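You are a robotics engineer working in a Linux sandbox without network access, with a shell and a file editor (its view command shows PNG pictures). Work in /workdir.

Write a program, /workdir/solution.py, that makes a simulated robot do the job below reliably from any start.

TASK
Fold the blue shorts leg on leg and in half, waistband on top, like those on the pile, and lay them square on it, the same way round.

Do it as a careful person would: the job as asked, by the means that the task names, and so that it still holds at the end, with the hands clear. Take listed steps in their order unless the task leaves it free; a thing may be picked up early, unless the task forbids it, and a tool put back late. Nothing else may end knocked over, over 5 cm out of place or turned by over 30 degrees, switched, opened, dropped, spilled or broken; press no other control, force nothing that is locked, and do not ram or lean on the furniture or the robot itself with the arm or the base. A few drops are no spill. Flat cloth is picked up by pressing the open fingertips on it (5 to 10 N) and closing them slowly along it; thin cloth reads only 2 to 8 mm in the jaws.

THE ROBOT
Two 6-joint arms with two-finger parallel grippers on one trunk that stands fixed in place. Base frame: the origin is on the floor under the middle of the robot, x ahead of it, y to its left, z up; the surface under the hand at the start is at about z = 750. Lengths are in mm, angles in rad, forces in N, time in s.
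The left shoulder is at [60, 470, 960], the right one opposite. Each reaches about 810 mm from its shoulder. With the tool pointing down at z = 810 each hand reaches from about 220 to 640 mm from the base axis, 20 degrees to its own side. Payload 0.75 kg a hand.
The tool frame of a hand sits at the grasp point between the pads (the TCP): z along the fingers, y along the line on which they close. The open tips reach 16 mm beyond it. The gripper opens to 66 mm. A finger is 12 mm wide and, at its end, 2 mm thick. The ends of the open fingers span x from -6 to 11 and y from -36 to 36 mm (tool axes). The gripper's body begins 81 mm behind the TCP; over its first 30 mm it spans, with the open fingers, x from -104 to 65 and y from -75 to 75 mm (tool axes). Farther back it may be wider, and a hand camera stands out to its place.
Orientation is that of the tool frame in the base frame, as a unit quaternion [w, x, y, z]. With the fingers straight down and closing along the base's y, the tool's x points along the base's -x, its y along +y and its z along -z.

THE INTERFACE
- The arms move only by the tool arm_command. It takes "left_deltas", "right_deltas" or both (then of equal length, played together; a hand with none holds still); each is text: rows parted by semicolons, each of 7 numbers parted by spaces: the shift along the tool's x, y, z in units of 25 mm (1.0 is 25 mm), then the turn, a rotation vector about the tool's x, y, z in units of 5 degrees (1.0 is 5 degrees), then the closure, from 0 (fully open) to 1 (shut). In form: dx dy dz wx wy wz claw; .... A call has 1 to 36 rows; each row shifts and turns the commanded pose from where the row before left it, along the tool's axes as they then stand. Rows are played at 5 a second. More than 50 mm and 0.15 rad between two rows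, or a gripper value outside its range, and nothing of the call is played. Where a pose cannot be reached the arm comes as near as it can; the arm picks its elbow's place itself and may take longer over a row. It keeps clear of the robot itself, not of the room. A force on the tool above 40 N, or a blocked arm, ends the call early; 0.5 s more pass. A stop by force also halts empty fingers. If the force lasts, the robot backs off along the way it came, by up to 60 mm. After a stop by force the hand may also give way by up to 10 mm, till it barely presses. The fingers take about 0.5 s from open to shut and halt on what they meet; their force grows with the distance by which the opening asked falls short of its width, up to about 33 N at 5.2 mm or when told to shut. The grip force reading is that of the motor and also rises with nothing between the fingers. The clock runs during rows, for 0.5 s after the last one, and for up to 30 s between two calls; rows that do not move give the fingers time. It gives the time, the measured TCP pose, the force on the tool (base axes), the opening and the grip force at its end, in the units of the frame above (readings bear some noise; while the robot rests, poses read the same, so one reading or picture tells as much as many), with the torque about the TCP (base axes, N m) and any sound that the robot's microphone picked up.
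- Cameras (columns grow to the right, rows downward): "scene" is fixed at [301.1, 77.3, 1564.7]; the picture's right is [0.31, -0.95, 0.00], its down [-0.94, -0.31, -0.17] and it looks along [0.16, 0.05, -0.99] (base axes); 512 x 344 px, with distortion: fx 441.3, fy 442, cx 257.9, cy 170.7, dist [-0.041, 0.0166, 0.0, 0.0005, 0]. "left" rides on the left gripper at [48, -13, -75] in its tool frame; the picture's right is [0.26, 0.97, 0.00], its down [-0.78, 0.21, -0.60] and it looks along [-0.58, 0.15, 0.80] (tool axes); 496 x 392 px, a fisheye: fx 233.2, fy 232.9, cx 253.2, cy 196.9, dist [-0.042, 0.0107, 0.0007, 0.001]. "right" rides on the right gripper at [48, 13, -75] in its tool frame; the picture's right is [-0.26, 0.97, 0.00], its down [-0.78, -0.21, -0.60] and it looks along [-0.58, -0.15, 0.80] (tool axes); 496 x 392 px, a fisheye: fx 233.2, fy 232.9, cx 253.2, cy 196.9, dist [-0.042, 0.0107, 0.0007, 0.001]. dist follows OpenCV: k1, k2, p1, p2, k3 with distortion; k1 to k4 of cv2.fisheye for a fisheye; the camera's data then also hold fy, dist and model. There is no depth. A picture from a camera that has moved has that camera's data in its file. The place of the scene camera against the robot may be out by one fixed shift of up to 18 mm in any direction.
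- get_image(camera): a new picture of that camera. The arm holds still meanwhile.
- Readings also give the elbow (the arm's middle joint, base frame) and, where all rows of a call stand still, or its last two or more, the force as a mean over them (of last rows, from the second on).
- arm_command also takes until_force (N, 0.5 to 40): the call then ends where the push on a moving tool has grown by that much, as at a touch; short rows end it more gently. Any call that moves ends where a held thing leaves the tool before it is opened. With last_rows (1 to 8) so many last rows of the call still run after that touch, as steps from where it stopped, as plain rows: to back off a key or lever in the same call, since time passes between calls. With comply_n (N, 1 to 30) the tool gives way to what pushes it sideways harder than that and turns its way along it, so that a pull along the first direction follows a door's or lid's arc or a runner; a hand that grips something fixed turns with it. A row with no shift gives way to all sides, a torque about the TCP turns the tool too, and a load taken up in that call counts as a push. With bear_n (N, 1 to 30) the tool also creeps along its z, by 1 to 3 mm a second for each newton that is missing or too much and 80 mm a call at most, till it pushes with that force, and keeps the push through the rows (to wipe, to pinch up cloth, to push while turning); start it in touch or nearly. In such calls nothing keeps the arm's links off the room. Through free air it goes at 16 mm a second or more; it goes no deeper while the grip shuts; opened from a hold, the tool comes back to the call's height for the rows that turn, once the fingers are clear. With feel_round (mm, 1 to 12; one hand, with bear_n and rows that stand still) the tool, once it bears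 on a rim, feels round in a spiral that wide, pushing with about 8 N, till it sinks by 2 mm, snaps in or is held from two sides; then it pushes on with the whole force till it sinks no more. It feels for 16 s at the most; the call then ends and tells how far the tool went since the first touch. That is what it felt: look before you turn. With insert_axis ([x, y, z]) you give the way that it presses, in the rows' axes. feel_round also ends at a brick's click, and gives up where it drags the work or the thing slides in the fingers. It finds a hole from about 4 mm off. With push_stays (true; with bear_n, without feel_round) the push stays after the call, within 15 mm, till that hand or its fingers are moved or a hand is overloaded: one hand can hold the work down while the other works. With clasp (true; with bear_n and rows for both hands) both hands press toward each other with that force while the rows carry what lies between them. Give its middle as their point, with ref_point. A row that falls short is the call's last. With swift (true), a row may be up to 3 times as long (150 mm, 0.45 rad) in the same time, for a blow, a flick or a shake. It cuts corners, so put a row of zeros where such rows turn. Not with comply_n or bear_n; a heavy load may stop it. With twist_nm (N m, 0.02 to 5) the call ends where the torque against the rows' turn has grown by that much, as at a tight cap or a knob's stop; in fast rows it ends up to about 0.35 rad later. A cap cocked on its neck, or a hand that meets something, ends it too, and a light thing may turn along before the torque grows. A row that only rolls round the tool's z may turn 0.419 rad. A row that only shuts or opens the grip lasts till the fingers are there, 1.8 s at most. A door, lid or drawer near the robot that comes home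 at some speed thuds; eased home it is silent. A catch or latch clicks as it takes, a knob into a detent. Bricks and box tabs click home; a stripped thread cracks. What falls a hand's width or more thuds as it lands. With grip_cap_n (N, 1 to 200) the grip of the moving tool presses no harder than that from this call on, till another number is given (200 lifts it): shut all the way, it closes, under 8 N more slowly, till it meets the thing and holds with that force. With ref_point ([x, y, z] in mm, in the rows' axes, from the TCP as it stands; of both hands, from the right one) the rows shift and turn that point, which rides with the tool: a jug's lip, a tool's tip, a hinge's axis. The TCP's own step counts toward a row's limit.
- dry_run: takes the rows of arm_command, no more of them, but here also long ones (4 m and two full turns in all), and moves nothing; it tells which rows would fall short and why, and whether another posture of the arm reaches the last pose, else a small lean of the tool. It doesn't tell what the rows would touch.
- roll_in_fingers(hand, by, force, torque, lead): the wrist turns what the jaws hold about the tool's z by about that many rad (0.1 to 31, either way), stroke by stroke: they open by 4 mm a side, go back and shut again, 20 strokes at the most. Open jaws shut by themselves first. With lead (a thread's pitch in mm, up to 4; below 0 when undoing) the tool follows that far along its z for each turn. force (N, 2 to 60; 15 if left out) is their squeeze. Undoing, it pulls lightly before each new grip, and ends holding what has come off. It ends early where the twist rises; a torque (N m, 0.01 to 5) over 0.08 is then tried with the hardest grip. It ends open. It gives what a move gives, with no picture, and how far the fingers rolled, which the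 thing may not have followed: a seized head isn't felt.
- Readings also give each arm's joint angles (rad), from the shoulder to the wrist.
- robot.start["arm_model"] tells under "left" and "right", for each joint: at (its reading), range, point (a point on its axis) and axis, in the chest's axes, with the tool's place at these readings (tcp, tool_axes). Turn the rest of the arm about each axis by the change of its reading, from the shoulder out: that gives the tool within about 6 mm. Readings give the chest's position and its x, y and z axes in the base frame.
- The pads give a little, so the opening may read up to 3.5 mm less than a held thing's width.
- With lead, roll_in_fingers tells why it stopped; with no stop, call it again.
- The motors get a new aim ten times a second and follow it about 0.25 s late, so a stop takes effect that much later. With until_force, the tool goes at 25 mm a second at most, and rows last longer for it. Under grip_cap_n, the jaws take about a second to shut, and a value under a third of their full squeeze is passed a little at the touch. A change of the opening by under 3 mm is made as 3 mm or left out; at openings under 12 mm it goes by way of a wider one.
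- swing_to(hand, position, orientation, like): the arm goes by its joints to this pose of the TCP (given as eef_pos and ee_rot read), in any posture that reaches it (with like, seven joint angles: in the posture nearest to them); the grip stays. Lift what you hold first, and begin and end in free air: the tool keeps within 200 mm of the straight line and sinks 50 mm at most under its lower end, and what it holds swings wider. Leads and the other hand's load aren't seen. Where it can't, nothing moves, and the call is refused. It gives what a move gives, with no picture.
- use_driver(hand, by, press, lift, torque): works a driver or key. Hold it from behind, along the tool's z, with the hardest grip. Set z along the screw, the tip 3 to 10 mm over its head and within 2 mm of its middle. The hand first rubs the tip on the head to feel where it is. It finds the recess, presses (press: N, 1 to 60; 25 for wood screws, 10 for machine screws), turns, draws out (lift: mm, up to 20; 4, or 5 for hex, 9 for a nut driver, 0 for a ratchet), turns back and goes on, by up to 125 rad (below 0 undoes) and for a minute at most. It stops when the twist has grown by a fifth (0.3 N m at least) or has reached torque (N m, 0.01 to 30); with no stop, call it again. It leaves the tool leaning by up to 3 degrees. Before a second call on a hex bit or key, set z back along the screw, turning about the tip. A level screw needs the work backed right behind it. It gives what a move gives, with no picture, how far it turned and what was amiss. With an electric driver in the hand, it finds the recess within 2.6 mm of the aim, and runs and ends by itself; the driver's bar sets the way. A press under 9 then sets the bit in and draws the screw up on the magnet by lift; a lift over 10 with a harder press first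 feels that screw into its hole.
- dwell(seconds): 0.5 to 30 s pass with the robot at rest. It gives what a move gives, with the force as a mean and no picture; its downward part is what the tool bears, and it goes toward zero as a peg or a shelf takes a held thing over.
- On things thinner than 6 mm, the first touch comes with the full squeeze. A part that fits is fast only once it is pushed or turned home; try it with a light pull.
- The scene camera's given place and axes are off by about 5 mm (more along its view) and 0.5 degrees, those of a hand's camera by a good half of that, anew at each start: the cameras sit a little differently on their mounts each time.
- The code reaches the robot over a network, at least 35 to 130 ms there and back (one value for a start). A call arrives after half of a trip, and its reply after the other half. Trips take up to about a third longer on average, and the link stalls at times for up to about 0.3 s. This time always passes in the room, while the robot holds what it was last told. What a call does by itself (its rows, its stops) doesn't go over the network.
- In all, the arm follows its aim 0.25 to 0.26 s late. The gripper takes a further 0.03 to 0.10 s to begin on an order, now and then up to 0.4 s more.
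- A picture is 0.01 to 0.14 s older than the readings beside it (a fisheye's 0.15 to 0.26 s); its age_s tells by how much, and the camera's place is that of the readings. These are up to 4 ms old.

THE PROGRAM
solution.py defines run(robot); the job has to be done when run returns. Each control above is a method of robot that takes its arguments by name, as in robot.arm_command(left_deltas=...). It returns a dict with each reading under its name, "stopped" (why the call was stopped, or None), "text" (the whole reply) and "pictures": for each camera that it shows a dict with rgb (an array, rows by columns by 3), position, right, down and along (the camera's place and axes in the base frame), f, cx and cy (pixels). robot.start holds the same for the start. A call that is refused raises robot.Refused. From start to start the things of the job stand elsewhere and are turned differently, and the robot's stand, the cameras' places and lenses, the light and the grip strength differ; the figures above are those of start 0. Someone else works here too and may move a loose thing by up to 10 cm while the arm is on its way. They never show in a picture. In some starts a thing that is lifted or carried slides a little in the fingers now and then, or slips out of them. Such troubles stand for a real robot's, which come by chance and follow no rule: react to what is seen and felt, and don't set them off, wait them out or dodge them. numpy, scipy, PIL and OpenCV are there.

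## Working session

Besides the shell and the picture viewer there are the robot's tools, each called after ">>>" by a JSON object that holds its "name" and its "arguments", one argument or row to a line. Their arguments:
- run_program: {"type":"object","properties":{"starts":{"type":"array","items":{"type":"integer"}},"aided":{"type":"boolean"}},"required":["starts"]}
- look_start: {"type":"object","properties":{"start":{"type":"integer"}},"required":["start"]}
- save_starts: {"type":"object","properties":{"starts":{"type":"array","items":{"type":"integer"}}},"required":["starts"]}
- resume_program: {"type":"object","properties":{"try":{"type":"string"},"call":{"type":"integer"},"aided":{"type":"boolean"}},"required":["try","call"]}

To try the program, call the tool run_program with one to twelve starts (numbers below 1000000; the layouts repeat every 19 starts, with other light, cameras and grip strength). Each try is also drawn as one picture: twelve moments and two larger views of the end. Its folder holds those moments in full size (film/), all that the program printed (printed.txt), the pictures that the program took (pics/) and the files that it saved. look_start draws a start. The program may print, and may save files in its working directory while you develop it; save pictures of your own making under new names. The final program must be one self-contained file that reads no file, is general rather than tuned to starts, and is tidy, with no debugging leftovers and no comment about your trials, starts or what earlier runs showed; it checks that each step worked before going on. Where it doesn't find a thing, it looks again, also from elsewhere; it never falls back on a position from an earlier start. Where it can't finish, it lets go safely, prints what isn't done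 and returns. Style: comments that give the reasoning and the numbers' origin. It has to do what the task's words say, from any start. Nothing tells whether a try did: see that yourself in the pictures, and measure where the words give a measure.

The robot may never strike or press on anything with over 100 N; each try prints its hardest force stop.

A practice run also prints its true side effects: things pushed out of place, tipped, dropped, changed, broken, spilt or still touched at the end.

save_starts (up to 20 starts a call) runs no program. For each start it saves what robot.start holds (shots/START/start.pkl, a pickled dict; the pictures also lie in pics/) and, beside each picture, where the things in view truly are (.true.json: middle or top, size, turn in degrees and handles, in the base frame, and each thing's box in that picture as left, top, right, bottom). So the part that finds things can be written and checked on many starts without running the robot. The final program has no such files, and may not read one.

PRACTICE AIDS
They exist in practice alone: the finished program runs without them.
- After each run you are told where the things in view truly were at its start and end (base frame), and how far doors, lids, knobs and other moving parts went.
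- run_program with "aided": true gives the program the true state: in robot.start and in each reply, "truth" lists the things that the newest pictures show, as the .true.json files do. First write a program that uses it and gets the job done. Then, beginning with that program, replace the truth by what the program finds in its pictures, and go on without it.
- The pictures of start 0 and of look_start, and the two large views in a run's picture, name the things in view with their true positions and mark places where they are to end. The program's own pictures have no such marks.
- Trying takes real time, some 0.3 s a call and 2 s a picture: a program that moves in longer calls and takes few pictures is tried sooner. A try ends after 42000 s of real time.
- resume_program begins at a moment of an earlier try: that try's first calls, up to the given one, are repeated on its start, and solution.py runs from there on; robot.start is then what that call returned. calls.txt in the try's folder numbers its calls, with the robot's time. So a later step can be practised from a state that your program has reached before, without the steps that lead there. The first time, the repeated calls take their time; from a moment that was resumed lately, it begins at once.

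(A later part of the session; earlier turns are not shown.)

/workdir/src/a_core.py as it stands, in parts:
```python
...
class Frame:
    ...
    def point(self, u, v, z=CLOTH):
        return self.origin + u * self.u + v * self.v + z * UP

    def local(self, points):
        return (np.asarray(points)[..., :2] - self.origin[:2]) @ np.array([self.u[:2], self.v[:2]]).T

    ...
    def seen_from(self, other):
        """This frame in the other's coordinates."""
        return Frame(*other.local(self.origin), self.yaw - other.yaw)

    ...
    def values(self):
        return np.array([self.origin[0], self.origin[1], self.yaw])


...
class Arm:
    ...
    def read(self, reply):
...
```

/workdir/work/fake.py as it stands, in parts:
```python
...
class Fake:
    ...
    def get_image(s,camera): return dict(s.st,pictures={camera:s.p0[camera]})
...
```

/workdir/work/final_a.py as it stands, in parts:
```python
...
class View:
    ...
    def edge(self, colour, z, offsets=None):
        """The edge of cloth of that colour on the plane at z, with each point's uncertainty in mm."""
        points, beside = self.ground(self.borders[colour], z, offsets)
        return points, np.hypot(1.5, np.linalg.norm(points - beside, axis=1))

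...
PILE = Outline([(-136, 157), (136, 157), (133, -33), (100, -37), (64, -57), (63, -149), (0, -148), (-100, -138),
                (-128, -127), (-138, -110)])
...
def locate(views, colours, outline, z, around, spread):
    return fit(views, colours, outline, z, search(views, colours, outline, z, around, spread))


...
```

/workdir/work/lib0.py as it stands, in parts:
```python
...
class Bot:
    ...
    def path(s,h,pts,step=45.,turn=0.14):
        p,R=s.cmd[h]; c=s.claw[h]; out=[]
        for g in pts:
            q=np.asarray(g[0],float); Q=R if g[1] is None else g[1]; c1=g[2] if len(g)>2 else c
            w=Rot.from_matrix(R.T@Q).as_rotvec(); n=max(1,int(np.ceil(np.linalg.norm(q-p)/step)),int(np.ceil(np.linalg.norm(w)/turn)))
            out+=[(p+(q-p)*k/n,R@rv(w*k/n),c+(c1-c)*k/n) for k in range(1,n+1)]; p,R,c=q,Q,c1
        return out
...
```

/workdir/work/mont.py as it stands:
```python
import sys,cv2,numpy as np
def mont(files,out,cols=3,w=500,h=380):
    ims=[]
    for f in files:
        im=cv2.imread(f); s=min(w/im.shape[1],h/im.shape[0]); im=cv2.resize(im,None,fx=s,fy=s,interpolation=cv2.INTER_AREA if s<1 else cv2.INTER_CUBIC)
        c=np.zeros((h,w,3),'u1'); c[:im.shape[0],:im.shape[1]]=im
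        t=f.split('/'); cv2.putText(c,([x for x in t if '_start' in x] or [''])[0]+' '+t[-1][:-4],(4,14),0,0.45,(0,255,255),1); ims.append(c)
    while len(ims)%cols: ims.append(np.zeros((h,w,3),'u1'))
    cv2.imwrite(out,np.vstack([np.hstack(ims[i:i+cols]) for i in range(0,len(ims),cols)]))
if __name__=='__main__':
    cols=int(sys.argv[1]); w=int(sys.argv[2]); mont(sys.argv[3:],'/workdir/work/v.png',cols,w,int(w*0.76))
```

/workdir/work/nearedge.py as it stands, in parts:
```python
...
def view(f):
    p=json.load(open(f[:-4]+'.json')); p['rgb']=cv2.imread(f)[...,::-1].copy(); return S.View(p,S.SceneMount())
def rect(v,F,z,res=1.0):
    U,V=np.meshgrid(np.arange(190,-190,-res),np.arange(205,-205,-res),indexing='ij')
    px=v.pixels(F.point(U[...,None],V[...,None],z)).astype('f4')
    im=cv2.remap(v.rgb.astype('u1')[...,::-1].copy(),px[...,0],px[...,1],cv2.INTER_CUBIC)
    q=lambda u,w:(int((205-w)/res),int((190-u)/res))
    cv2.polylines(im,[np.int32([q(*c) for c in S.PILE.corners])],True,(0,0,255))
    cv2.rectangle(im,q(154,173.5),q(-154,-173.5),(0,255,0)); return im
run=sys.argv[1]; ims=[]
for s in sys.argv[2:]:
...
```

```bash
cd /workdir; d=$(ls -d runs/024_start* | head -1); ls $d | head -80 | tr '\n' ' '; echo; cat $d/log.txt | cut -c1-220 | tail -45; diff <(cat work/src_024/*.py) <(cat src/*.py) | head -60
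```

```text
calls.txt film film.png k01_survey_left.pkl k01_survey_left.png k02_survey_right.pkl k02_survey_right.png k03_survey_left.pkl k03_survey_left.png k04_survey_right.pkl k04_survey_right.png k05_appr_scene.pkl k05_appr_scene.png k06_appr_scene.pkl k06_appr_scene.png k07_gap_right.pkl k07_gap_right.png k08_seat_left.pkl k08_seat_left.png k09_top_scene.pkl k09_top_scene.png k10_down_scene.pkl k10_down_scene.png k11_piece_left.pkl k11_piece_left.png k12_piece_right.pkl k12_piece_right.png k13_piece_scene.pkl k13_piece_scene.png k14_piece_left.pkl k14_piece_left.png k15_piece_right.pkl k15_piece_right.png k16_piece_scene.pkl k16_piece_scene.png k17_pile_left.pkl k17_pile_left.png k18_park_left.pkl k18_park_left.png k19_pile_left.pkl k19_pile_left.png k20_park_left.pkl k20_park_left.png k21_pile_left.pkl k21_pile_left.png k22_park_left.pkl k22_park_left.png k23_pile_left.pkl k23_pile_left.png k24_piece_left.pkl k24_piece_left.png k25_piece_right.pkl k25_piece_right.png k26_piece_scene.pkl k26_piece_scene.png k27_appr_scene.pkl k27_appr_scene.png k28_appr_scene.pkl k28_appr_scene.png k29_top2_scene.pkl k29_top2_scene.png k30_drag_left.pkl k30_drag_left.png k31_over_scene.pkl k31_over_scene.png k32_pile_left.pkl k32_pile_left.png k33_over_scene.pkl k33_over_scene.png k34_pile_left.pkl k34_pile_left.png k35_pile_left.pkl k35_pile_left.png log.txt pics printed.txt solution.py text.txt 
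  # appr blue  [[273, -309, 768], [291, -316, 747], [725, -102, 752], [720, -111, 772]] neck [666.0, 77.0, 767.0] top 777.0
= approach t=140 True
touch t=144.0 l tip=[439. -14. 761.] off=[ 5. -3.  7.] F=[-7.  8.  9.] roll=0.2 gap=65.7 sq=0.1
touch t=148.7 r tip=[ 478. -239.  765.] off=[ 0. -1.  7.] F=[-5. -2.  9.] roll=-0.7 gap=65.7 sq=0.0
= gather t=152 True
pinch t=152.4 l tip=[446. -15. 761.] off=[12. -4.  7.] F=[-4.  6. 10.] roll=0.8 gap=7.6 sq=31.1
= gather t=156 True
pinch t=156.0 r tip=[ 482. -238.  766.] off=[4. 0. 7.] F=[-3. -1.  9.] roll=-1.6 gap=8.0 sq=20.5
  # top2 blue  [[508, 27, 861], [539, 10, 868], [579, 149, 787], [607, 142, 813]] neck [644.0, 307.0, 839.0] top 1072.0
  = fit [386.9 188.9  -2.8] n=116
span 225.73889699837582 [386.8 190.4  -2.5]
top2 t=160.4 l tip=[ 553.  291. 1055.] off=[-3.  4.  5.] F=[12. -2.  0.] roll=46.9 gap=7.2 sq=29.4
top2 t=160.4 r tip=[ 536.   62. 1048.] off=[-2. -0. -2.] F=[-12. -16.  -6.] roll=-46.4 gap=7.6 sq=19.0
down2 t=168.5 l tip=[283. 322. 801.] off=[ 9. -3.  9.] F=[-2. -1. -1.] roll=7.4 gap=7.6 sq=30.8
down2 t=168.5 r tip=[268.  99. 807.] off=[17.  3. 14.] F=[2. 1. 5.] roll=-8.4 gap=8.0 sq=20.2
  # drag blue  [[430, 34, 783], [424, 25, 790], [527, 157, 785], [515, 151, 806]] neck [517.0, 345.0, 802.0] top 822.0
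= dragged t=168 5
= overhangs t=168 [ 1.   nan  5.5 -0.5]
rise t=176.4 l tip=[274. 324. 831.] off=[ 1. -2.  4.] F=[-1. -0. -7.] roll=6.1 gap=26.6 sq=0.1
rise t=176.4 r tip=[258.  91. 817.] off=[  8.  -5. -10.] F=[ 4.  6. -5.] roll=-7.4 gap=25.8 sq=0.0
= fold_onto t=180 [386.8 190.4  -2.5]
  # pile blue  [[431, 34, 783], [425, 25, 791], [527, 157, 784], [517, 151, 802]] neck [518.0, 347.0, 799.0] top 816.0
  = fit [392.  187.8   1.6] n=89
= find_pile t=184 [392.  187.8   1.6]
= overhangs t=187 [1.  nan 5.5 1.5]
push right [386.8 190.4  -2.5] [395.5 663.6  -3.2]
  = plan_push [  0.2   0.8 236.9]
touch t=202.3 l tip=[369.  10. 755.] off=[13.  1.  4.] F=[ 5. -6.  6.] roll=-0.8 gap=65.7 sq=0.0
rise t=206.4 l tip=[395. 266. 768.] off=[-0. 26. -4.] F=[-6.  6.  2.] roll=-0.7 gap=65.7 sq=0.1
  # pile blue  [[453, 286, 783], [449, 276, 792], [531, 421, 784], [522, 413, 802]] neck [494.0, 607.0, 799.0] top 816.0
  # pile beige [384.0, 430.0, 774.0] 6.0
  # pile grey  [375.0, 427.0, 758.0] 2.0
  = fit [388.8 430.7   8.6] n=89
= find_pile t=211 [388.8 430.7   8.6]
  = plan_push [  0.4  -0.7 233.1]
touch t=225.3 l tip=[364. 254. 759.] off=[ 8. -9.  4.] F=[ 0. -1.  4.] roll=0.2 gap=65.7 sq=0.1
rise t=229.5 l tip=[352. 493. 766.] off=[-10.  17.  -6.] F=[ 7. -0. -5.] roll=-1.2 gap=65.7 sq=0.0
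  # pile blue  [[451, 500, 783], [444, 491, 793], [556, 614, 784], [545, 609, 803]] neck [561.0, 804.0, 799.0] top 815.0
  # pile beige [414.0, 655.0, 774.0] -6.0
  # pile grey  [407.0, 658.0, 758.0] -10.0
  = fit [414.4 658.4  -3.8] n=81
= find_pile t=234 [414.4 658.4  -3.8]
  = plan_push [0.1 1.  1.1]
= push_to t=234 [409.5 661.5  -7.9]
done 233.7
0a1,9
> """Folds the blue shorts leg on leg and in half, and lays them square on the pile.
> 
> The outline of the flat shorts serves to calibrate the arms and cameras. Both hands then lift the
> centre line, so that the halves hang face to face, and lay them over; the second fold is made the
> same way, straight onto the pile. That takes both hands, and the right one does not reach the pile,
> so the left hand slides the pile to the middle beforehand and back to its place afterwards.
> 
> Lengths are in mm and headings in degrees, in the base frame unless a Frame is named.
> """
592,593c601,602
< # by 5 degrees, which turns the legs out again by twice that, to the width of those on the pile.
< FOLD_GRIPS = {'left': (225, -31), 'right': (206, -261)}
---
> # by 4 degrees, which turns the legs out again by twice that, to the width of those on the pile.
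> FOLD_GRIPS = {'left': (225, -31), 'right': (208, -261)}
683c692,693
<         reach = np.percentile(cloth @ outward.T, 99.9, axis=0)
---
>         # Blur and the percentile take the tips off the corners, most off the hems' sharp one.
>         reach = np.percentile(cloth @ outward.T, 99.9, axis=0) + [1, 0, 0, 4]
694c704,705
<         covered = view.shows(beige, pile.point(-136 - past[..., None], v[..., None], PILE_SEEN)).mean(0) > 0.5
---
>         # The edge is rounded, so it shows 4 mm inside its place at u = -136.
>         covered = view.shows(beige, pile.point(-132 - past[..., None], v[..., None], PILE_SEEN)).mean(0) > 0.5
836c847,848
<             stations.append({'left': left.outstretched(hem + rotation @ (pressing - hem), angle), 'right': (hem + 8 * UP, rotation @ wrist)})
---
>             stations.append({'left': left.outstretched(hem + rotation @ (pressing - hem), angle),
>                              'right': (hem + 8 * UP, rotation @ wrist)})
1036c1048
<             if (drag := self.dragged(pile)) > 10:
---
>             if (drag := self.dragged(pile)) > 8:
```

```bash
cd /workdir/work; python3 dr.py 024 2>&1 | cut -c1-140; cat pd.py | head -30; for s in $(seq 304 315); do echo $s $(ls ../runs/025_start$s/pics | grep png | awk -F_ '$1>=100' | sed 's/.png//; s/^[0-9]*_//; s/scene/S/; s/left/l/; s/right/r/' | tr -d '\n'); done
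```

```text
228 True true 3 centre 4 got 10 BBBBBBBBBBBBBBBBBBBBBBBBB.....B..................................
229 True true 6 centre 4 got 1 BBBBBBBBBBBBBBBBBBBBBB...........................................
229 True true 6 centre 4 got 1 BBBBBBBBBBBBBBBBBBBBBB...........................................
231 True true 5 centre 10 got 11 bbbbb.BBBBBBBBBBBBBBBBBBBBBBBBBB.................................
231 True true 5 centre 10 got 10 bbbbbbbbbbbbbbbb..BBBBBBBBBBBBB..................................
233 True true 3 centre 2 got -3 BBBBBBBBBBBBBBBBBB...............................................
235 True true 3 centre 3 got -5 BBBBBBBBBBBBBBBB.................................................
236 True true -3 centre -3 got -8 BBBBBBBBBBBBB....................................................
236 True true -3 centre -3 got -7 BBBBBBBBBBBBBB...................................................
239 True true 5 centre 12 got 4 BBBBBBBBBBBBBBBBBBBBBBBBB........................................
240 True true 3 centre 4 got -7 BBBBBBBBBBBBBB...................................................
240 True true 3 centre 4 got -7 BBBBBBBBBBBBBB...................................................
241 True true 8 centre 10 got -3 ..BBBBBBBBBBBBBBBB...............................................
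241 True true 8 centre 10 got -3 BBBBBBBBBBBBBBBBBB...............................................
244 True true 1 centre 1 got -5 BBBBBBBBBBBBBBBB.................................................
245 True true -4 centre -6 got -9 BBBBBBBBBBBB.....................................................
245 True true -4 centre -6 got -9 BBBBBBBBBBBB.....................................................
246 True true -3 centre -3 got -4 BBBBBBBBBBBBBBBBB................................................
-4.203765068383532 5.539551652525206
"""pd.py RUN...: pushes against the truth"""
import re,glob,sys,numpy as np
ns={}; exec(''.join(open('/workdir/src/'+f).read() for f in ('a_core.py','b_vision.py','c_job.py')),ns); globals().update(ns)
def num(s): return np.array([float(x) for x in re.findall(r'-?\d+\.?\d*(?:e-?\d+)?',s)])
D=[]
for run in sys.argv[1:]:
  for d in sorted(glob.glob(f'/workdir/runs/{run}_start*')):
    L=open(d+'/log.txt').read().split('\n'); beige=grey=None; cur=None; side='left'; goal=est=np.zeros(3)
    for l in L:
        if re.match(r'  # \w+ beige',l): beige=num(l.split('beige')[1])
        if re.match(r'  # \w+ grey',l): grey=num(l.split('grey')[1])
        if l.startswith('push '): side=l.split()[1]; goal=num(l)[3:]; est=num(l)[:3]
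        if '= plan_push' in l: cur=dict(side=side,plan=num(l),b0=beige,g0=grey,goal=goal,est=est)
        if cur and l.startswith('touch') and 'h0' not in cur: cur['h0']=num(l.split('tip=')[1])[:3]
        if cur and l.startswith('rise') and 'h0' in cur: cur['h1']=num(l.split('tip=')[1])[:3]
        if cur and '= find_pile' in l and 'h1' in cur:
            cur.update(b1=beige,g1=grey,name=d[-12:]); est=num(l)[1:]; D.append(cur); cur=None
        if '= push_pile' in l: cur=None
for side in ('left','right'):
  for c in D:
    if c['side']!=side or c['b0'] is None or c['g0'] is None or c['plan'][2]<100: continue
    n=(LEFT_SIDE if side=='left' else RIGHT_SIDE).inward; F0=Frame(*c['b0'][:2],c['b0'][3]); F1=Frame(*c['b1'][:2],c['b1'][3])
    mv=F1.point(*PILE_MIDDLE)-F0.point(*PILE_MIDDLE); my=(F0.yaw+F1.yaw)/2
    print(c['name'],side,'plan',c['plan'].round(1),'pile slant %.1f'%((bearing(mv)-my-n+180)%360-180),'len %.0f'%np.linalg.norm(mv),'turn %.0f want %.0f'%(F1.yaw-F0.yaw,c['goal'][2]-c['est'][2]),'hand u',F0.local(c['h0'])[0].round(),F1.local(c['h1'])[0].round(),'err',(c['b1'][:2]-c['goal'][:2]).round(),'grey',F0.local(c['g0']).round(),F1.local(c['g1']).round(),c['g1'][3]-c['b1'][3]-c['g0'][3]+c['b0'][3])
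304 SSSlSlSll
305 SSSlSlSlSll
306 SSlSlSll
307 lrSSSSlSlSll
308 SSlSlSlSll
309 SSlSSlSlSll
310 SSlSlSll
311 SSlSlSll
312 llrSSSSlSSlSlSlSll
313 SSlSSlSlSlll
314 lrSSSSlSlSll
315 llrSSSSlSlSlSSlSlSll
```

```bash
cd /workdir/work; python3 onpile.py 024 228 229 231 233 235 236 239 240 241 244 245 246 | cut -c1-250
```

```text
228 hems [[56, -150], [50, -160]] waist [[145, -22], [136, -29]] neck [126. 167.] top 816.0 mid [-10.  19.]
      [ 1.   nan  5.5 -0.5] [1.  nan 5.5 1.5] 225 done 233.7
229 hems [[50, -161], [47, -163]] waist [[144, -17], [134, -35]] neck [124. 157.] top 826.0 mid [-13.  14.]
      [ 9.   nan 15.5 -0.5] [5.  nan 7.5 7.4] [5.  nan 7.5 5.5] 221 221 done 232.6
231 hems [[32, -159], [51, -160]] waist [[141, -51], [132, -39]] neck [129. 146.] top 815.0 mid [-18.   9.]
      [ nan  nan  nan -0.5] [  nan   nan -10.5  -0.5] 224 224 done 240.4
233 hems [[36, -155], [50, -158]] waist [[133, -29], [134, -33]] neck [125. 162.] top 823.0 mid [-19.  16.]
      [-1.   nan  3.5 -2.5] [-1.   nan  3.5 -2.5] 225 done 214.5
235 hems [[27, -169], [40, -175]] waist [[134, -26], [127, -33]] neck [114. 163.] top 813.0 mid [-17.  12.]
      [-7.   nan  3.5  9.5] [-7.   nan  3.5  9.5] 225 done 232.9
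236 hems [[47, -143], [58, -153]] waist [[137, -51], [131, -28]] neck [130. 146.] top 830.0 mid [-16.  12.]
      [-13.    nan  -4.5 -10.5] [-1.   nan -6.5 -4.5] [-1.   nan -6.5 -4.5] 224 224 done 232.4
239 hems [[55, -152], [48, -167]] waist [[159, -27], [140, -29]] neck [133. 164.] top 813.0 mid [-5. 14.]
      [ 5.   nan -0.5  9.5] [ 5.   nan -4.5  9.5] 224 done 227.9
240 hems [[45, -168], [62, -161]] waist [[140, -28], [135, -27]] neck [114. 166.] top 822.0 mid [-12.  10.]
      [ 5.   nan 11.5 -6.5] [3.  nan 3.5 5.5] [3.  nan 3.5 5.2] 224 224 done 240.5
241 hems [[58, -145], [68, -149]] waist [[143, -32], [137, -25]] neck [119. 160.] top 826.0 mid [-13.  11.]
      [  1.    nan  13.5 -20.5] [ 3.   nan -2.5 -2.5] [ 4.3  nan -2.5 -2.5] 223 223 done 241.7
244 hems [[47, -147], [56, -150]] waist [[143, -31], [132, -24]] neck [126. 164.] top 814.0 mid [-13.  20.]
      [-1.   nan  1.5 -4.5] [-1.   nan  3.5 -4.5] 224 done 206.7
245 hems [[35, -148], [26, -161]] waist [[145, -31], [132, -28]] neck [135. 162.] top 822.0 mid [-14.  22.]
      [  3.    nan -10.5   9.5] [ 5.   nan  1.5 -0.5] [ 3.   nan  1.5 -0.5] 225 225 done 234.6
246 hems [[22, -160], [36, -162]] waist [[124, -37], [127, -38]] neck [122. 155.] top 813.0 mid [-26.  14.]
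      [-4.2  nan -4.5 -0.5] [-5.   nan -4.5 -0.5] 221 done 228.9
```

View /workdir/work/v.png

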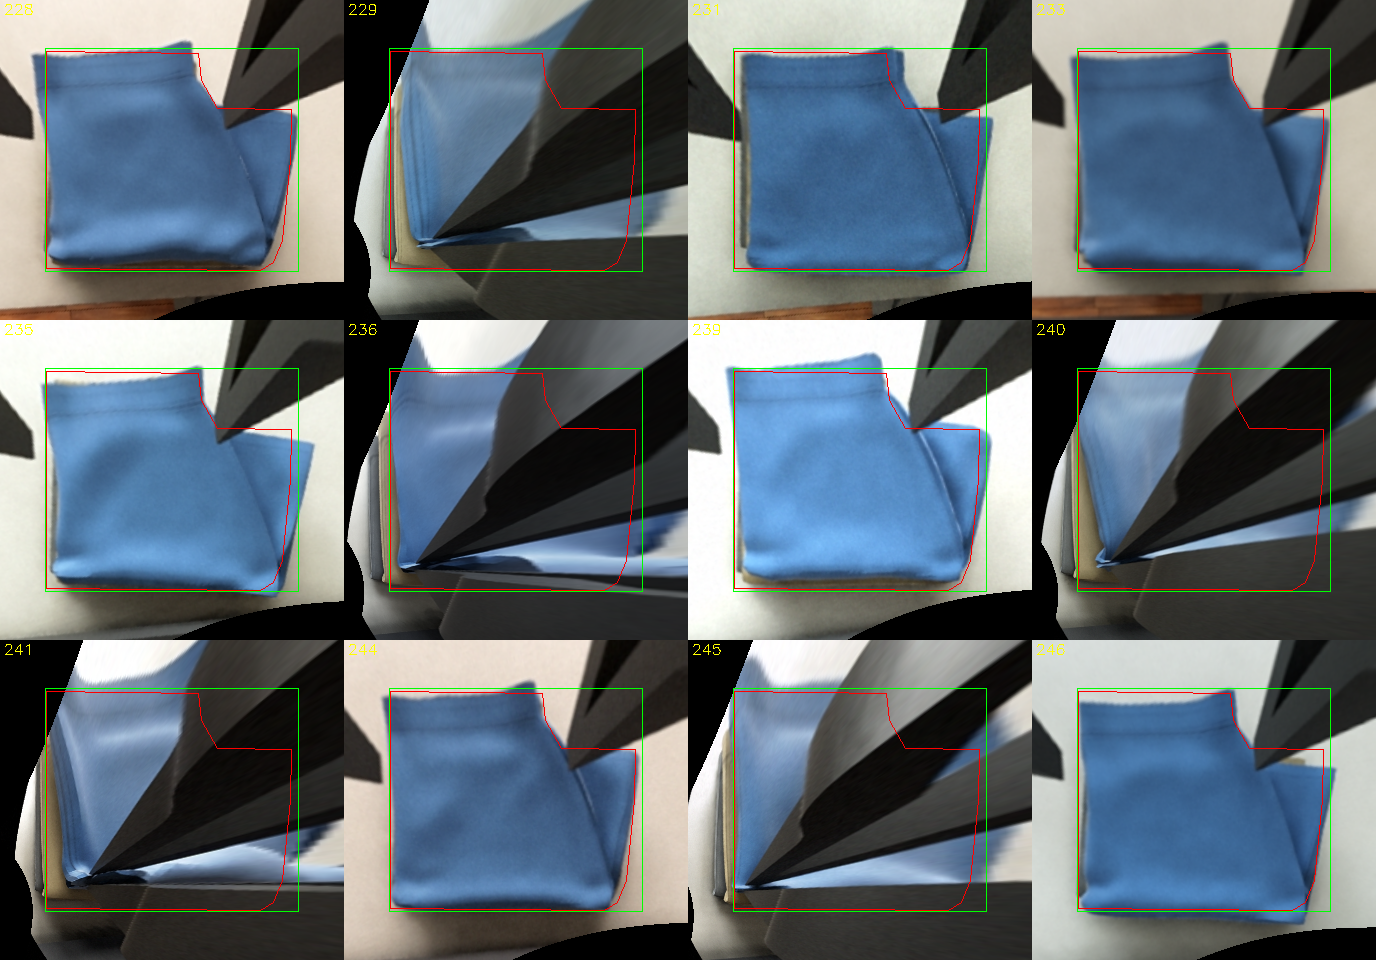

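```bash
cd /workdir; cat > work/diffpile.py <<'EOF'
import sys,glob,json,cv2,numpy as np
sys.argv=[sys.argv[0],'025']
exec(open('/workdir/work/nearedge.py').read().split("run=sys.argv")[0])
ims=[]
for s in (305,308,309,312,313,315):
    fs=sorted(glob.glob(f'/workdir/runs/025_start{s}/pics/*.png')); F0=None
    names=[f.split('/')[-1][:-4] for f in fs]
    for i,f in enumerate(fs[:-1]):
        if not(f.endswith('scene.png') and int(names[i][:3])>100 and names[i+1].endswith('left') and int(names[i+1][:3])-int(names[i][:3])>=6): continue
        v=view(f)
        if v.beige.sum()<3000 or i>len(fs)-5: continue
        if F0 is None: F,seen=S.locate([v],[S.BEIGE],S.PILE,S.PILE_SEEN,S.PARKED,(80,80,25)); F0=F
        else: F,seen=S.locate([v],[S.BEIGE],S.PILE,S.PILE_SEEN,F0,(60,60,15))
        print(s,names[i],len(seen),v.borders['beige'].shape[1],F.values().round(1),F.seen_from(F0).values().round(1))
        im=rect(v,F0,776.)
        for u,w in F0.local(v.edge('beige',776.)[0]): cv2.circle(im,(int(205-w),int(190-u)),1,(255,0,255),-1)
        cv2.polylines(im,[np.int32([(205-w,190-u) for u,w in F0.local(np.array([F.point(*c) for c in S.PILE.corners]))])],True,(255,255,0))
        cv2.putText(im,f'{s} {names[i]}',(3,14),0,0.5,(0,255,255)); ims.append(im)
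while len(ims)%4: ims.append(0*ims[0])
cv2.imwrite('/workdir/work/v.png',np.vstack([np.hstack(ims[i:i+4]) for i in range(0,len(ims),4)]))
EOF
python3 work/diffpile.py
```

```text
305 117_scene 50 75 [379.6 207.6  -4.4] [0. 0. 0.]
305 128_scene 45 64 [358.3 211.9 -10. ] [-21.6   2.5  -5.5]
308 115_scene 99 109 [403.1 190.2  -0.9] [0. 0. 0.]
308 126_scene 100 113 [403.1 190.4  -0.8] [0.  0.3 0. ]
309 115_scene 67 77 [386.4 193.7  -4.6] [0. 0. 0.]
309 126_scene 79 87 [386.2 193.4  -4.7] [-0.2 -0.3 -0.2]
312 121_scene 100 105 [380.6 183.2  -5.2] [0. 0. 0.]
312 132_scene 107 113 [380.4 183.1  -5.2] [-0.2 -0.  -0. ]
312 143_scene 96 102 [362.9 188.3  -5.2] [-18.1   3.5  -0. ]
313 115_scene 128 143 [382.4 179.4  -5.5] [0. 0. 0.]
313 127_scene 129 144 [382.3 179.5  -5.4] [-0.1  0.1  0.1]
315 128_scene 95 97 [376.7 179.8  -4.7] [0. 0. 0.]
315 139_scene 69 71 [343.  187.7 -11.8] [-34.3   5.2  -7. ]
315 150_scene 72 91 [343.8 188.1 -11.6] [-33.5   5.6  -6.9]
315 161_scene 47 75 [309.  195.3 -11.5] [-68.8   9.9  -6.8]
```

View /workdir/work/v.png

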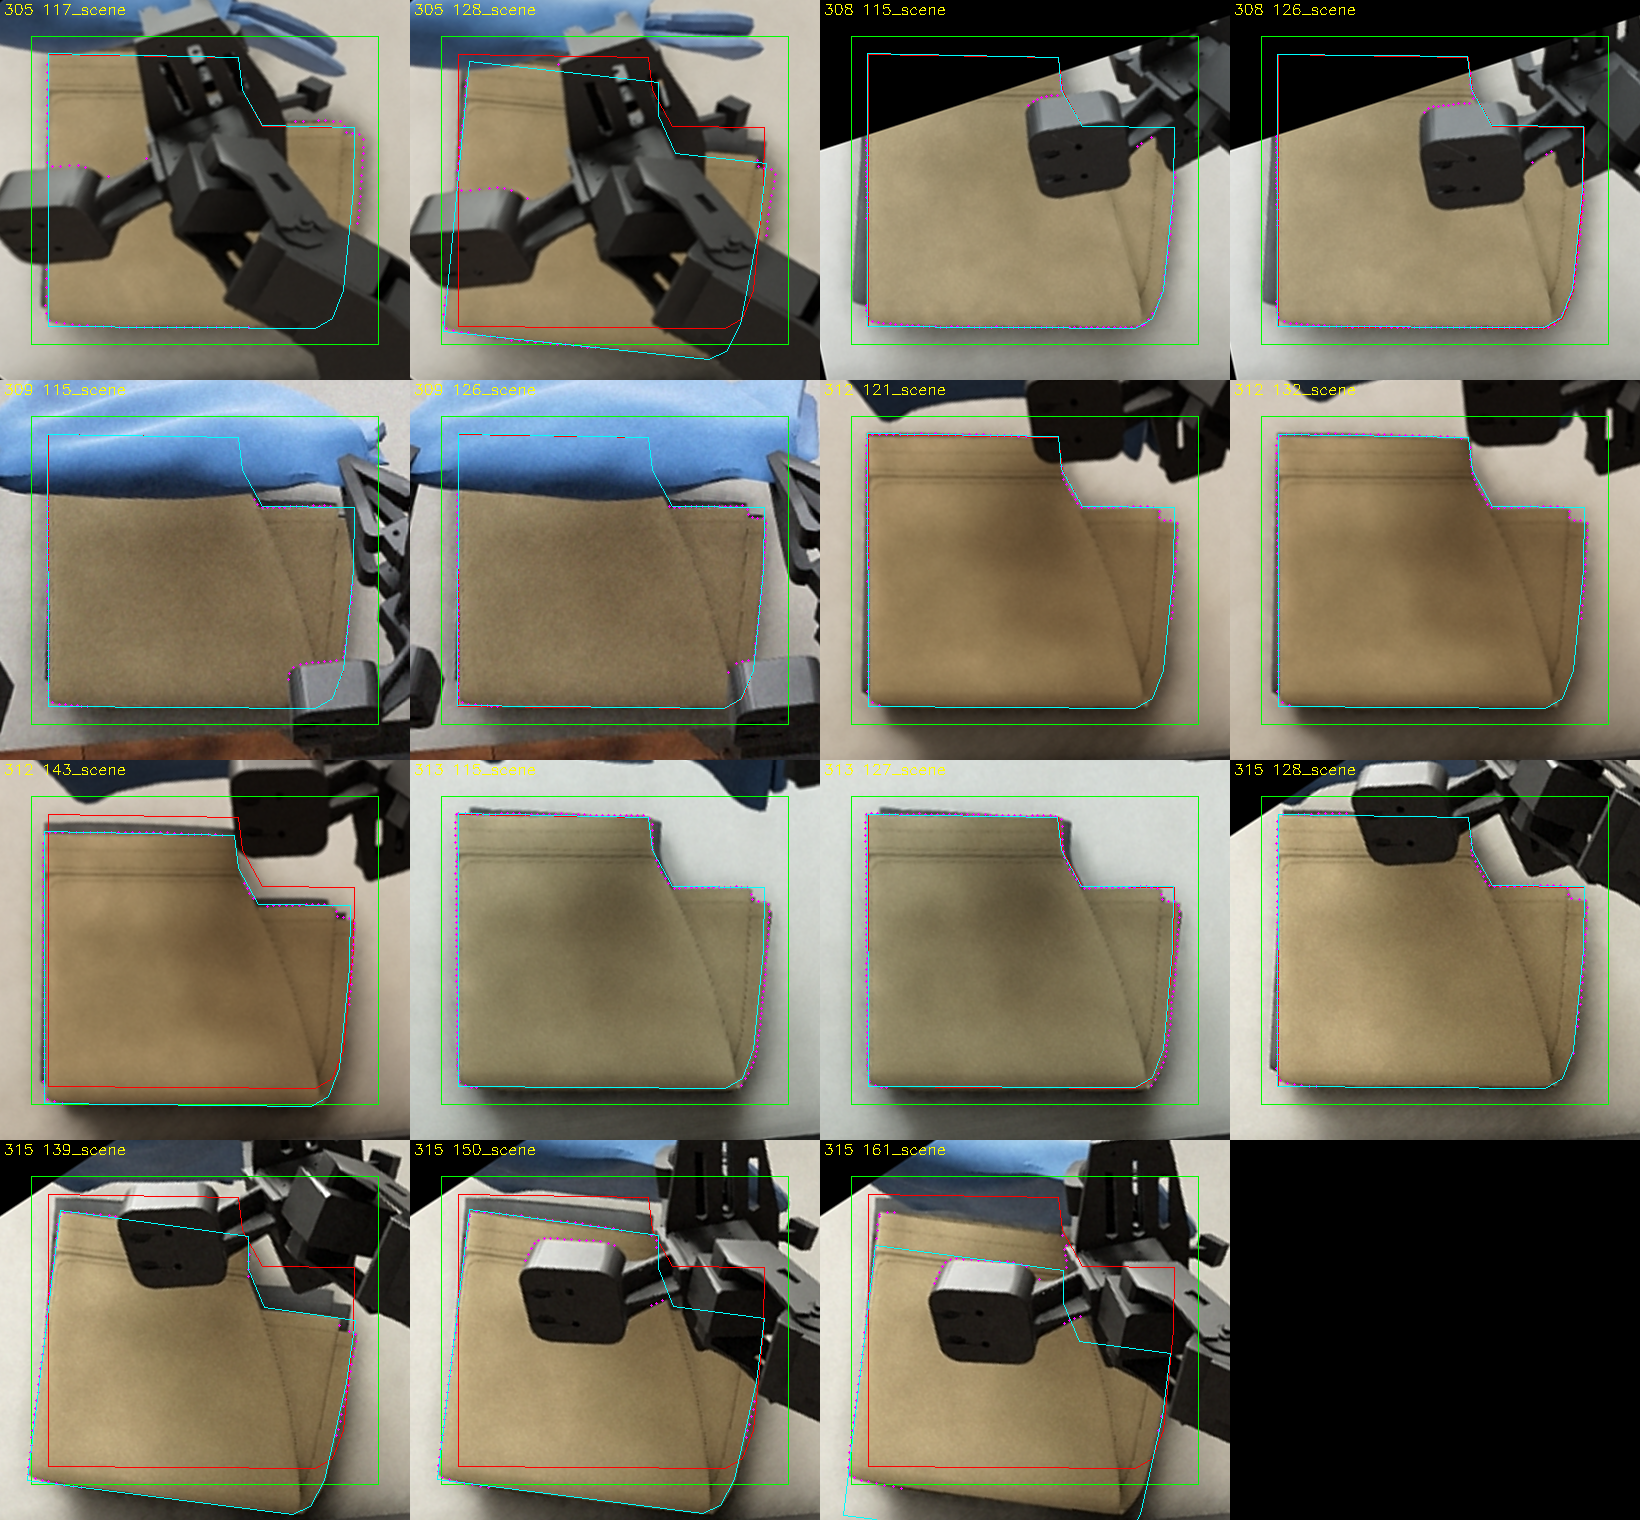

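```bash
cd /workdir; for r in 020_start227 021_start227 022_start218 023_start214; do echo == $r; ls runs/$r | grep png | tr '\n' ' '; echo; awk '/^Job.work = work/{f=1;next} f' runs/$r/solution.py | head -60; done 2>&1 | cut -c1-240
```

```text
== 020_start227
film.png x_00.png x_01.png x_02.png x_03.png x_04.png x_05.png x_06.png x_07.png x_08.png x_09.png x_10.png 
== 021_start227
film.png k00_end_left.png k00_end_right.png 
== 022_start218
film.png k00_end_left.png k00_end_right.png 
== 023_start214
film.png k00_end_left.png k00_end_right.png 
```

```bash
cd /workdir; for r in 020_start227 021_start227; do echo == $r; ls runs/$r runs/$r/film | tr '\n' ' '; echo; tail -42 runs/$r/solution.py | cut -c1-240; cat runs/$r/printed.txt | cut -c1-260 | head -30; done 2>&1; cat work/seq.py | head -30
```

```text
== 020_start227
runs/020_start227: calls.txt film film.png pics printed.txt solution.py x_00.png x_01.png x_02.png x_03.png x_04.png x_05.png x_06.png x_07.png x_08.png x_09.png x_10.png  runs/020_start227/film: 00_0s.png 01_18s.png 02_36s.png 03_64s.png 04_84s.png 05_107s.png 06_130s.png 07_154s.png 08_157s.png 09_161s.png 10_164s.png 11_166s.png 
        self.hands.resync(*HANDS)
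        holding = [name for name in HANDS if self.hands[name].holds()]
        if holding:
            self.hands.shift({name: min(0, PILE_TOP + 20 - self.hands[name].pose()[0][2]) * UP for name in holding}, step=25)
        self.hands.shift({name: 0 * UP for name in HANDS}, claw=0)
        self.hands.shift({name: max(0, 900 - self.hands[name].pose()[0][2]) * UP for name in HANDS})


def run(robot):
    job = Job(robot)
    try:
        job.work()
        print('Done: the shorts lie folded on the pile.')
    except (Trouble, robot.Refused) as trouble:
        job.let_go()
        print('Not done:', trouble)

MODEL = {'left': {'at': [0.48206, 0.00925, 0.00017, 1.50203, 0.00017, 1.65108, 0.48049], 'range': [[-3.05433, 3.05433], [-1.81514, 1.22173], [0.0, 0.0], [0.03491, 3.10669], [-3.05433, 3.05433], [-1.8326, 2.19911], [-3.05433, 3.05433]], 'poi

import pickle
def run(robot):
    start = dict(robot.start)
    if 'arm_model' not in start:
        print('no model', list(start)); start['arm_model'] = MODEL
    class R:
        def __getattr__(s, k): return getattr(robot, k)
    r = R(); r.start = start
    job = Job(r); h = job.hands
    h['left'].offsets[6:] = (-8, 0, -7); h['right'].offsets[6:] = (-1, -4, -6)
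    h['left'].command = (np.array([567., 282, 1058]), h['left'].reading[1]); h['right'].command = (np.array([539., 65, 1056]), h['right'].reading[1])
    for n in HANDS: h[n].claw = 1.0
    aim, span = Frame(389.8, 183.7, -4), 222
    def station(share): return job.fold_line(job.lay_point(aim, share), aim.yaw + LAY_TURN, span, 45 - 38 * share)
    job.carry([{name: (tip - LAG * UP, rotation) for name, (tip, rotation) in station(0).items()}], hold=2)
    def rep(tag):
        r = robot.get_image(camera='scene'); cv2.imwrite(f'x_{tag}.png', np.asarray(r['pictures']['scene']['rgb'])[..., ::-1])
        T = {t['name'].replace('folded ', '')[:4]: t for t in r['truth']}; b = T['blue']
        loc = lambda p: [*aim.local(p).round().astype(int).tolist(), int(p[2])]
        print(tag, 'L', loc(h['left'].pose()[0]), 'hems', loc(b['own_corners'][0]), loc(b['own_corners'][1]), 'waist', loc(b['own_corners'][2]), loc(b['own_corners'][3]), 'neck', loc(b['neck']), 'beige', loc(T['beig']['centre']) if 'beig' i
    rep('00')
    for i, s in enumerate(np.linspace(0.1, 1, 10)):
        job.carry([station(s)], lead=True); rep('%02d' % (i + 1))
00 L [184, 112, 1009] hems [136, -156, 829] [160, -162, 822] waist [174, -38, 753] [217, -46, 760] neck [224, 144, 775] beige [-1, -1, 774]
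01 L [161, 112, 987] hems [94, -150, 806] [119, -155, 797] waist [191, -38, 751] [224, -41, 756] neck [217, 148, 755] beige [-1, -1, 774]
02 L [127, 114, 985] hems [76, -160, 814] [103, -164, 806] waist [190, -46, 751] [217, -48, 756] neck [202, 144, 756] beige [-1, -1, 774]
03 L [98, 115, 970] hems [50, -155, 794] [80, -158, 786] waist [186, -44, 751] [208, -45, 759] neck [195, 146, 754] beige [-1, -1, 774]
04 L [69, 118, 952] hems [56, -154, 781] [88, -159, 775] waist [187, -44, 751] [208, -44, 761] neck [193, 147, 755] beige [-1, -1, 774]
05 L [39, 118, 931] hems [57, -153, 777] [89, -155, 765] waist [186, -44, 751] [206, -44, 763] neck [192, 147, 754] beige [-1, -1, 774]
06 L [9, 121, 910] hems [58, -153, 778] [94, -156, 772] waist [186, -44, 751] [204, -45, 765] neck [193, 147, 754] beige [-1, -1, 774]
07 L [-20, 124, 885] hems [55, -155, 781] [86, -157, 790] waist [184, -45, 752] [198, -44, 766] neck [192, 148, 757] beige [-1, -1, 774]
08 L [-48, 126, 862] hems [56, -155, 778] [80, -156, 791] waist [173, -42, 753] [185, -41, 769] neck [180, 151, 764] beige [-1, -1, 774]
09 L [-77, 127, 835] hems [55, -156, 781] [70, -155, 796] waist [161, -38, 763] [169, -39, 786] neck [166, 154, 783] beige [-1, -1, 774]
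10 L [-105, 130, 803] hems [41, -154, 783] [51, -152, 799] waist [144, -36, 784] [144, -34, 806] neck [141, 159, 795] beige [-1, -1, 774]
== 021_start227
runs/021_start227: calls.txt film film.png k00_end_left.pkl k00_end_left.png k00_end_right.pkl k00_end_right.png pics printed.txt solution.py  runs/021_start227/film: 00_154s.png 01_154s.png 02_154s.png 03_163s.png 04_163s.png 05_163s.png 06_163s.png 07_163s.png 08_163s.png 09_163s.png 10_163s.png 11_163s.png 
import cv2, numpy as np, pickle
def run(robot):
    for c in ('left', 'right'):
        p = robot.get_image(camera=c)['pictures'][c]
        cv2.imwrite(f'k00_end_{c}.png', np.asarray(p['rgb'])[..., ::-1])
        pickle.dump({k: v for k, v in p.items() if k != 'rgb'}, open(f'k00_end_{c}.pkl', 'wb'))
import sys,glob,os
sys.path.insert(0,'/workdir/work')
from mont import mont
# seq.py cam idx,idx.. width runs...
cam=sys.argv[1]; idx=[int(i) for i in sys.argv[2].split(',')]; w=int(sys.argv[3]); fs=[]
for r in sys.argv[4:]:
    l=sorted(glob.glob(f'/workdir/runs/{r}/pics/*_{cam}.png')); fs+=[l[min(i,len(l)-1)] for i in idx]
mont(fs,'/workdir/work/v.png',len(idx),w,int(w*(0.675 if cam=='scene' else 0.79)))
```

```bash
cd /workdir; for s in 315 305 312; do echo == $s; awk '$2>140' runs/025_start$s/calls.txt | awk '{printf "%s:%s%s ", $1,$2,($4=="get_image"?"*":"")}' | cut -c1-1100; echo; done; head -3 runs/025_start315/calls.txt; cat runs/021_start227/calls.txt | tail -4
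```

```text
== 315
85:141.1 86:141.2* 87:143.7 88:143.8* 89:144.0* 90:144.2* 91:145.5* 92:148.8 93:149.7 94:149.8* 95:151.9 96:153.3 97:155.3 98:156.8 99:158.2 100:159.7 101:161.1 102:169.5 103:173.3 104:174.4 105:177.8 106:178.0* 107:179.9 108:181.2 109:182.7 110:184.1 111:185.2 112:186.0 113:186.1* 114:187.5 115:190.6 116:190.8* 117:192.8 118:194.2 119:195.6 120:197.2 121:198.2 122:199.1 123:199.2* 124:200.4 125:203.5 126:203.7* 127:205.5 128:206.9 129:208.3 130:209.8 131:210.6 132:211.6 133:211.7* 134:212.0* 135:213.2 136:216.4 137:216.5* 138:218.5 139:219.8 140:221.3 141:222.8 142:223.7 143:224.5 144:224.7* 145:224.8* 146:226.7 147:228.0 148:229.0 149:231.9 150:235.5 151:235.6* 152:238.7 153:238.8* 154:241.9 155:243.2 156:244.0 157:244.9 158:245.8 159:247.8 160:249.2 161:250.7 162:252.1 163:253.5 164:254.9 165:257.2 166:258.0 167:259.3 168:262.1 169:262.3* 170:265.7 171:267.0 172:267.9 173:269.9 174:271.4 175:272.8 176:274.2 177:275.7 178:277.1 179:279.4 180:280.3 181:281.5 182:284.2 183:284.3* 

== 305
93:142.6 94:145.6 95:146.7 96:150.2 97:150.3* 98:152.1 99:153.3 100:154.8 101:156.1 102:157.2 103:158.0 104:158.3* 105:159.5 106:162.6 107:162.7* 108:164.6 109:166.2 110:167.8 111:169.3 112:170.3 113:171.2 114:171.3* 115:171.6* 116:173.2 117:174.5 118:175.5 119:178.4 120:181.9 121:182.0* 122:184.8 123:184.9* 124:188.0 125:189.3 126:190.2 127:192.3 128:193.7 129:195.2 130:196.6 131:198.1 132:200.3 133:201.2 134:202.5 135:205.8 136:205.9* 137:209.5 138:210.7 139:211.6 140:212.4 141:213.3 142:215.4 143:216.8 144:218.3 145:219.8 146:221.2 147:222.7 148:225.0 149:225.8 150:227.1 151:230.2 152:230.3* 

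== 312
82:140.1* 83:142.6 84:142.7* 85:142.9* 86:143.1* 87:144.0* 88:147.3 89:148.3 90:149.1 91:149.3* 92:151.4 93:152.9 94:154.9 95:156.4 96:157.9 97:160.7 98:164.9 99:166.1 100:169.6 101:169.8* 102:171.7 103:173.3 104:174.8 105:176.3 106:177.4 107:178.4 108:178.6* 109:178.8* 110:179.9 111:183.0 112:183.1* 113:185.2 114:186.6 115:188.2 116:189.6 117:190.7 118:191.6 119:191.7* 120:192.8 121:195.7 122:195.8* 123:197.9 124:199.2 125:200.7 126:202.3 127:203.4 128:204.2 129:204.4* 130:204.6* 131:206.1 132:207.3 133:208.4 134:211.5 135:214.9 136:215.1* 137:218.3 138:218.5* 139:221.7 140:222.9 141:223.8 142:226.0 143:227.6 144:229.1 145:230.5 146:232.0 147:234.7 148:235.6 149:236.8 150:240.1 151:240.3* 152:244.1 153:245.3 154:246.2 155:248.3 156:249.7 157:251.2 158:252.7 159:254.1 160:255.6 161:258.2 162:259.1 163:260.4 164:263.8 165:263.9* 

1 4.1 s arm_command
2 4.2 s get_image
3 4.4 s get_image
108 161.8 s arm_command
109 162.8 s arm_command
110 162.9 s get_image
111 163.1 s get_image
```

```bash
cd /workdir; cat > work/probe_state.py <<'EOF'
import cv2, numpy as np
def run(robot):
    for n in ('left', 'right'): print(n, robot.start.get(n + '_eef_pos'))
    for c in ('scene', 'left', 'right'):
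        r = robot.get_image(camera=c)
        cv2.imwrite(f'z_{c}.png', np.asarray(r['pictures'][c]['rgb'])[..., ::-1])
        for t in r.get('truth') or []:
            if 'shorts' in t['name']: print(c, t['name'], t.get('centre'), t.get('yaw'), t.get('own_corners'), t.get('neck'))
EOF
cp work/probe_state.py solution.py
```

```text
(no output)
```

>>> {"name": "resume_program", "arguments": {
  "try": "025_start315",
  "call": 109,
  "aided": true
}}

```text
start 315: the program ran to its end; ended at 183 s after 3 calls; force stops 0; side effects: shorts pile was pushed out of place; shorts is still touched; picture: runs/026_start315/film.png
truly, at the start (base frame, mm): blue shorts middle [448.0, -65.0, 753.0], its own corners (two of the hem, then the upper outer ends) [[227.0, -394.0, 756.0], [194.0, 239.0, 756.0], [679.0, 146.0, 757.0], [699.0, -247.0, 760.0]], the middle of its top edge [689.0, -53.0, 753.0], 100% lying open
truly, at the end (base frame, mm): blue shorts middle [440.0, 200.0, 820.0], its own corners (two of the hem, then the upper outer ends) [[437.0, 51.0, 751.0], [457.0, 30.0, 757.0], [515.0, 181.0, 756.0], [576.0, 142.0, 772.0]], the middle of its top edge [578.0, 337.0, 764.0], 25% lying open; folded beige shorts middle [375.0, 190.0, 774.0], turned -96.0 degrees; folded grey shorts middle [366.0, 201.0, 758.0], turned -98.0 degrees
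truly, parts that move: iron heat dial turns from 0 (shut) to 270 (open) degrees: 0 at the start, 0 to 0 on the way, 0 at the end
left [373.7, 318.4, 901.0]
right [347.7, 69.3, 889.6]
scene blue shorts [440.0, 200.0, 820.0] None [[437.0, 51.0, 751.0], [457.0, 30.0, 757.0], [515.0, 181.0, 756.0], [576.0, 142.0, 772.0]] [578.0, 337.0, 764.0]
scene folded beige shorts [375.0, 190.0, 774.0] -96.0 None None
scene folded grey shorts [366.0, 201.0, 758.0] -98.0 None None
left blue shorts [440.0, 200.0, 820.0] None [[437.0, 51.0, 751.0], [457.0, 30.0, 757.0], [515.0, 181.0, 756.0], [576.0, 142.0, 772.0]] [578.0, 337.0, 764.0]
left folded beige shorts [375.0, 190.0, 774.0] -96.0 None None
left folded grey shorts [366.0, 201.0, 758.0] -98.0 None None
right blue shorts [440.0, 200.0, 820.0] None [[437.0, 51.0, 751.0], [457.0, 30.0, 757.0], [515.0, 181.0, 756.0], [576.0, 142.0, 772.0]] [578.0, 337.0, 764.0]
right folded beige shorts [375.0, 190.0, 774.0] -96.0 None None
right folded grey shorts [366.0, 201.0, 758.0] -98.0 None None
```

```bash
cd /workdir; python3 - <<'EOF'
import sys,glob; sys.path.insert(0,'work')
from mont import mont
d='runs/026_start315/'
mont([d+'z_scene.png',d+'z_left.png',d+'z_right.png',d+'film.png'],'work/e1.png',2,860,660)
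EOF
```

```text
(no output)
```

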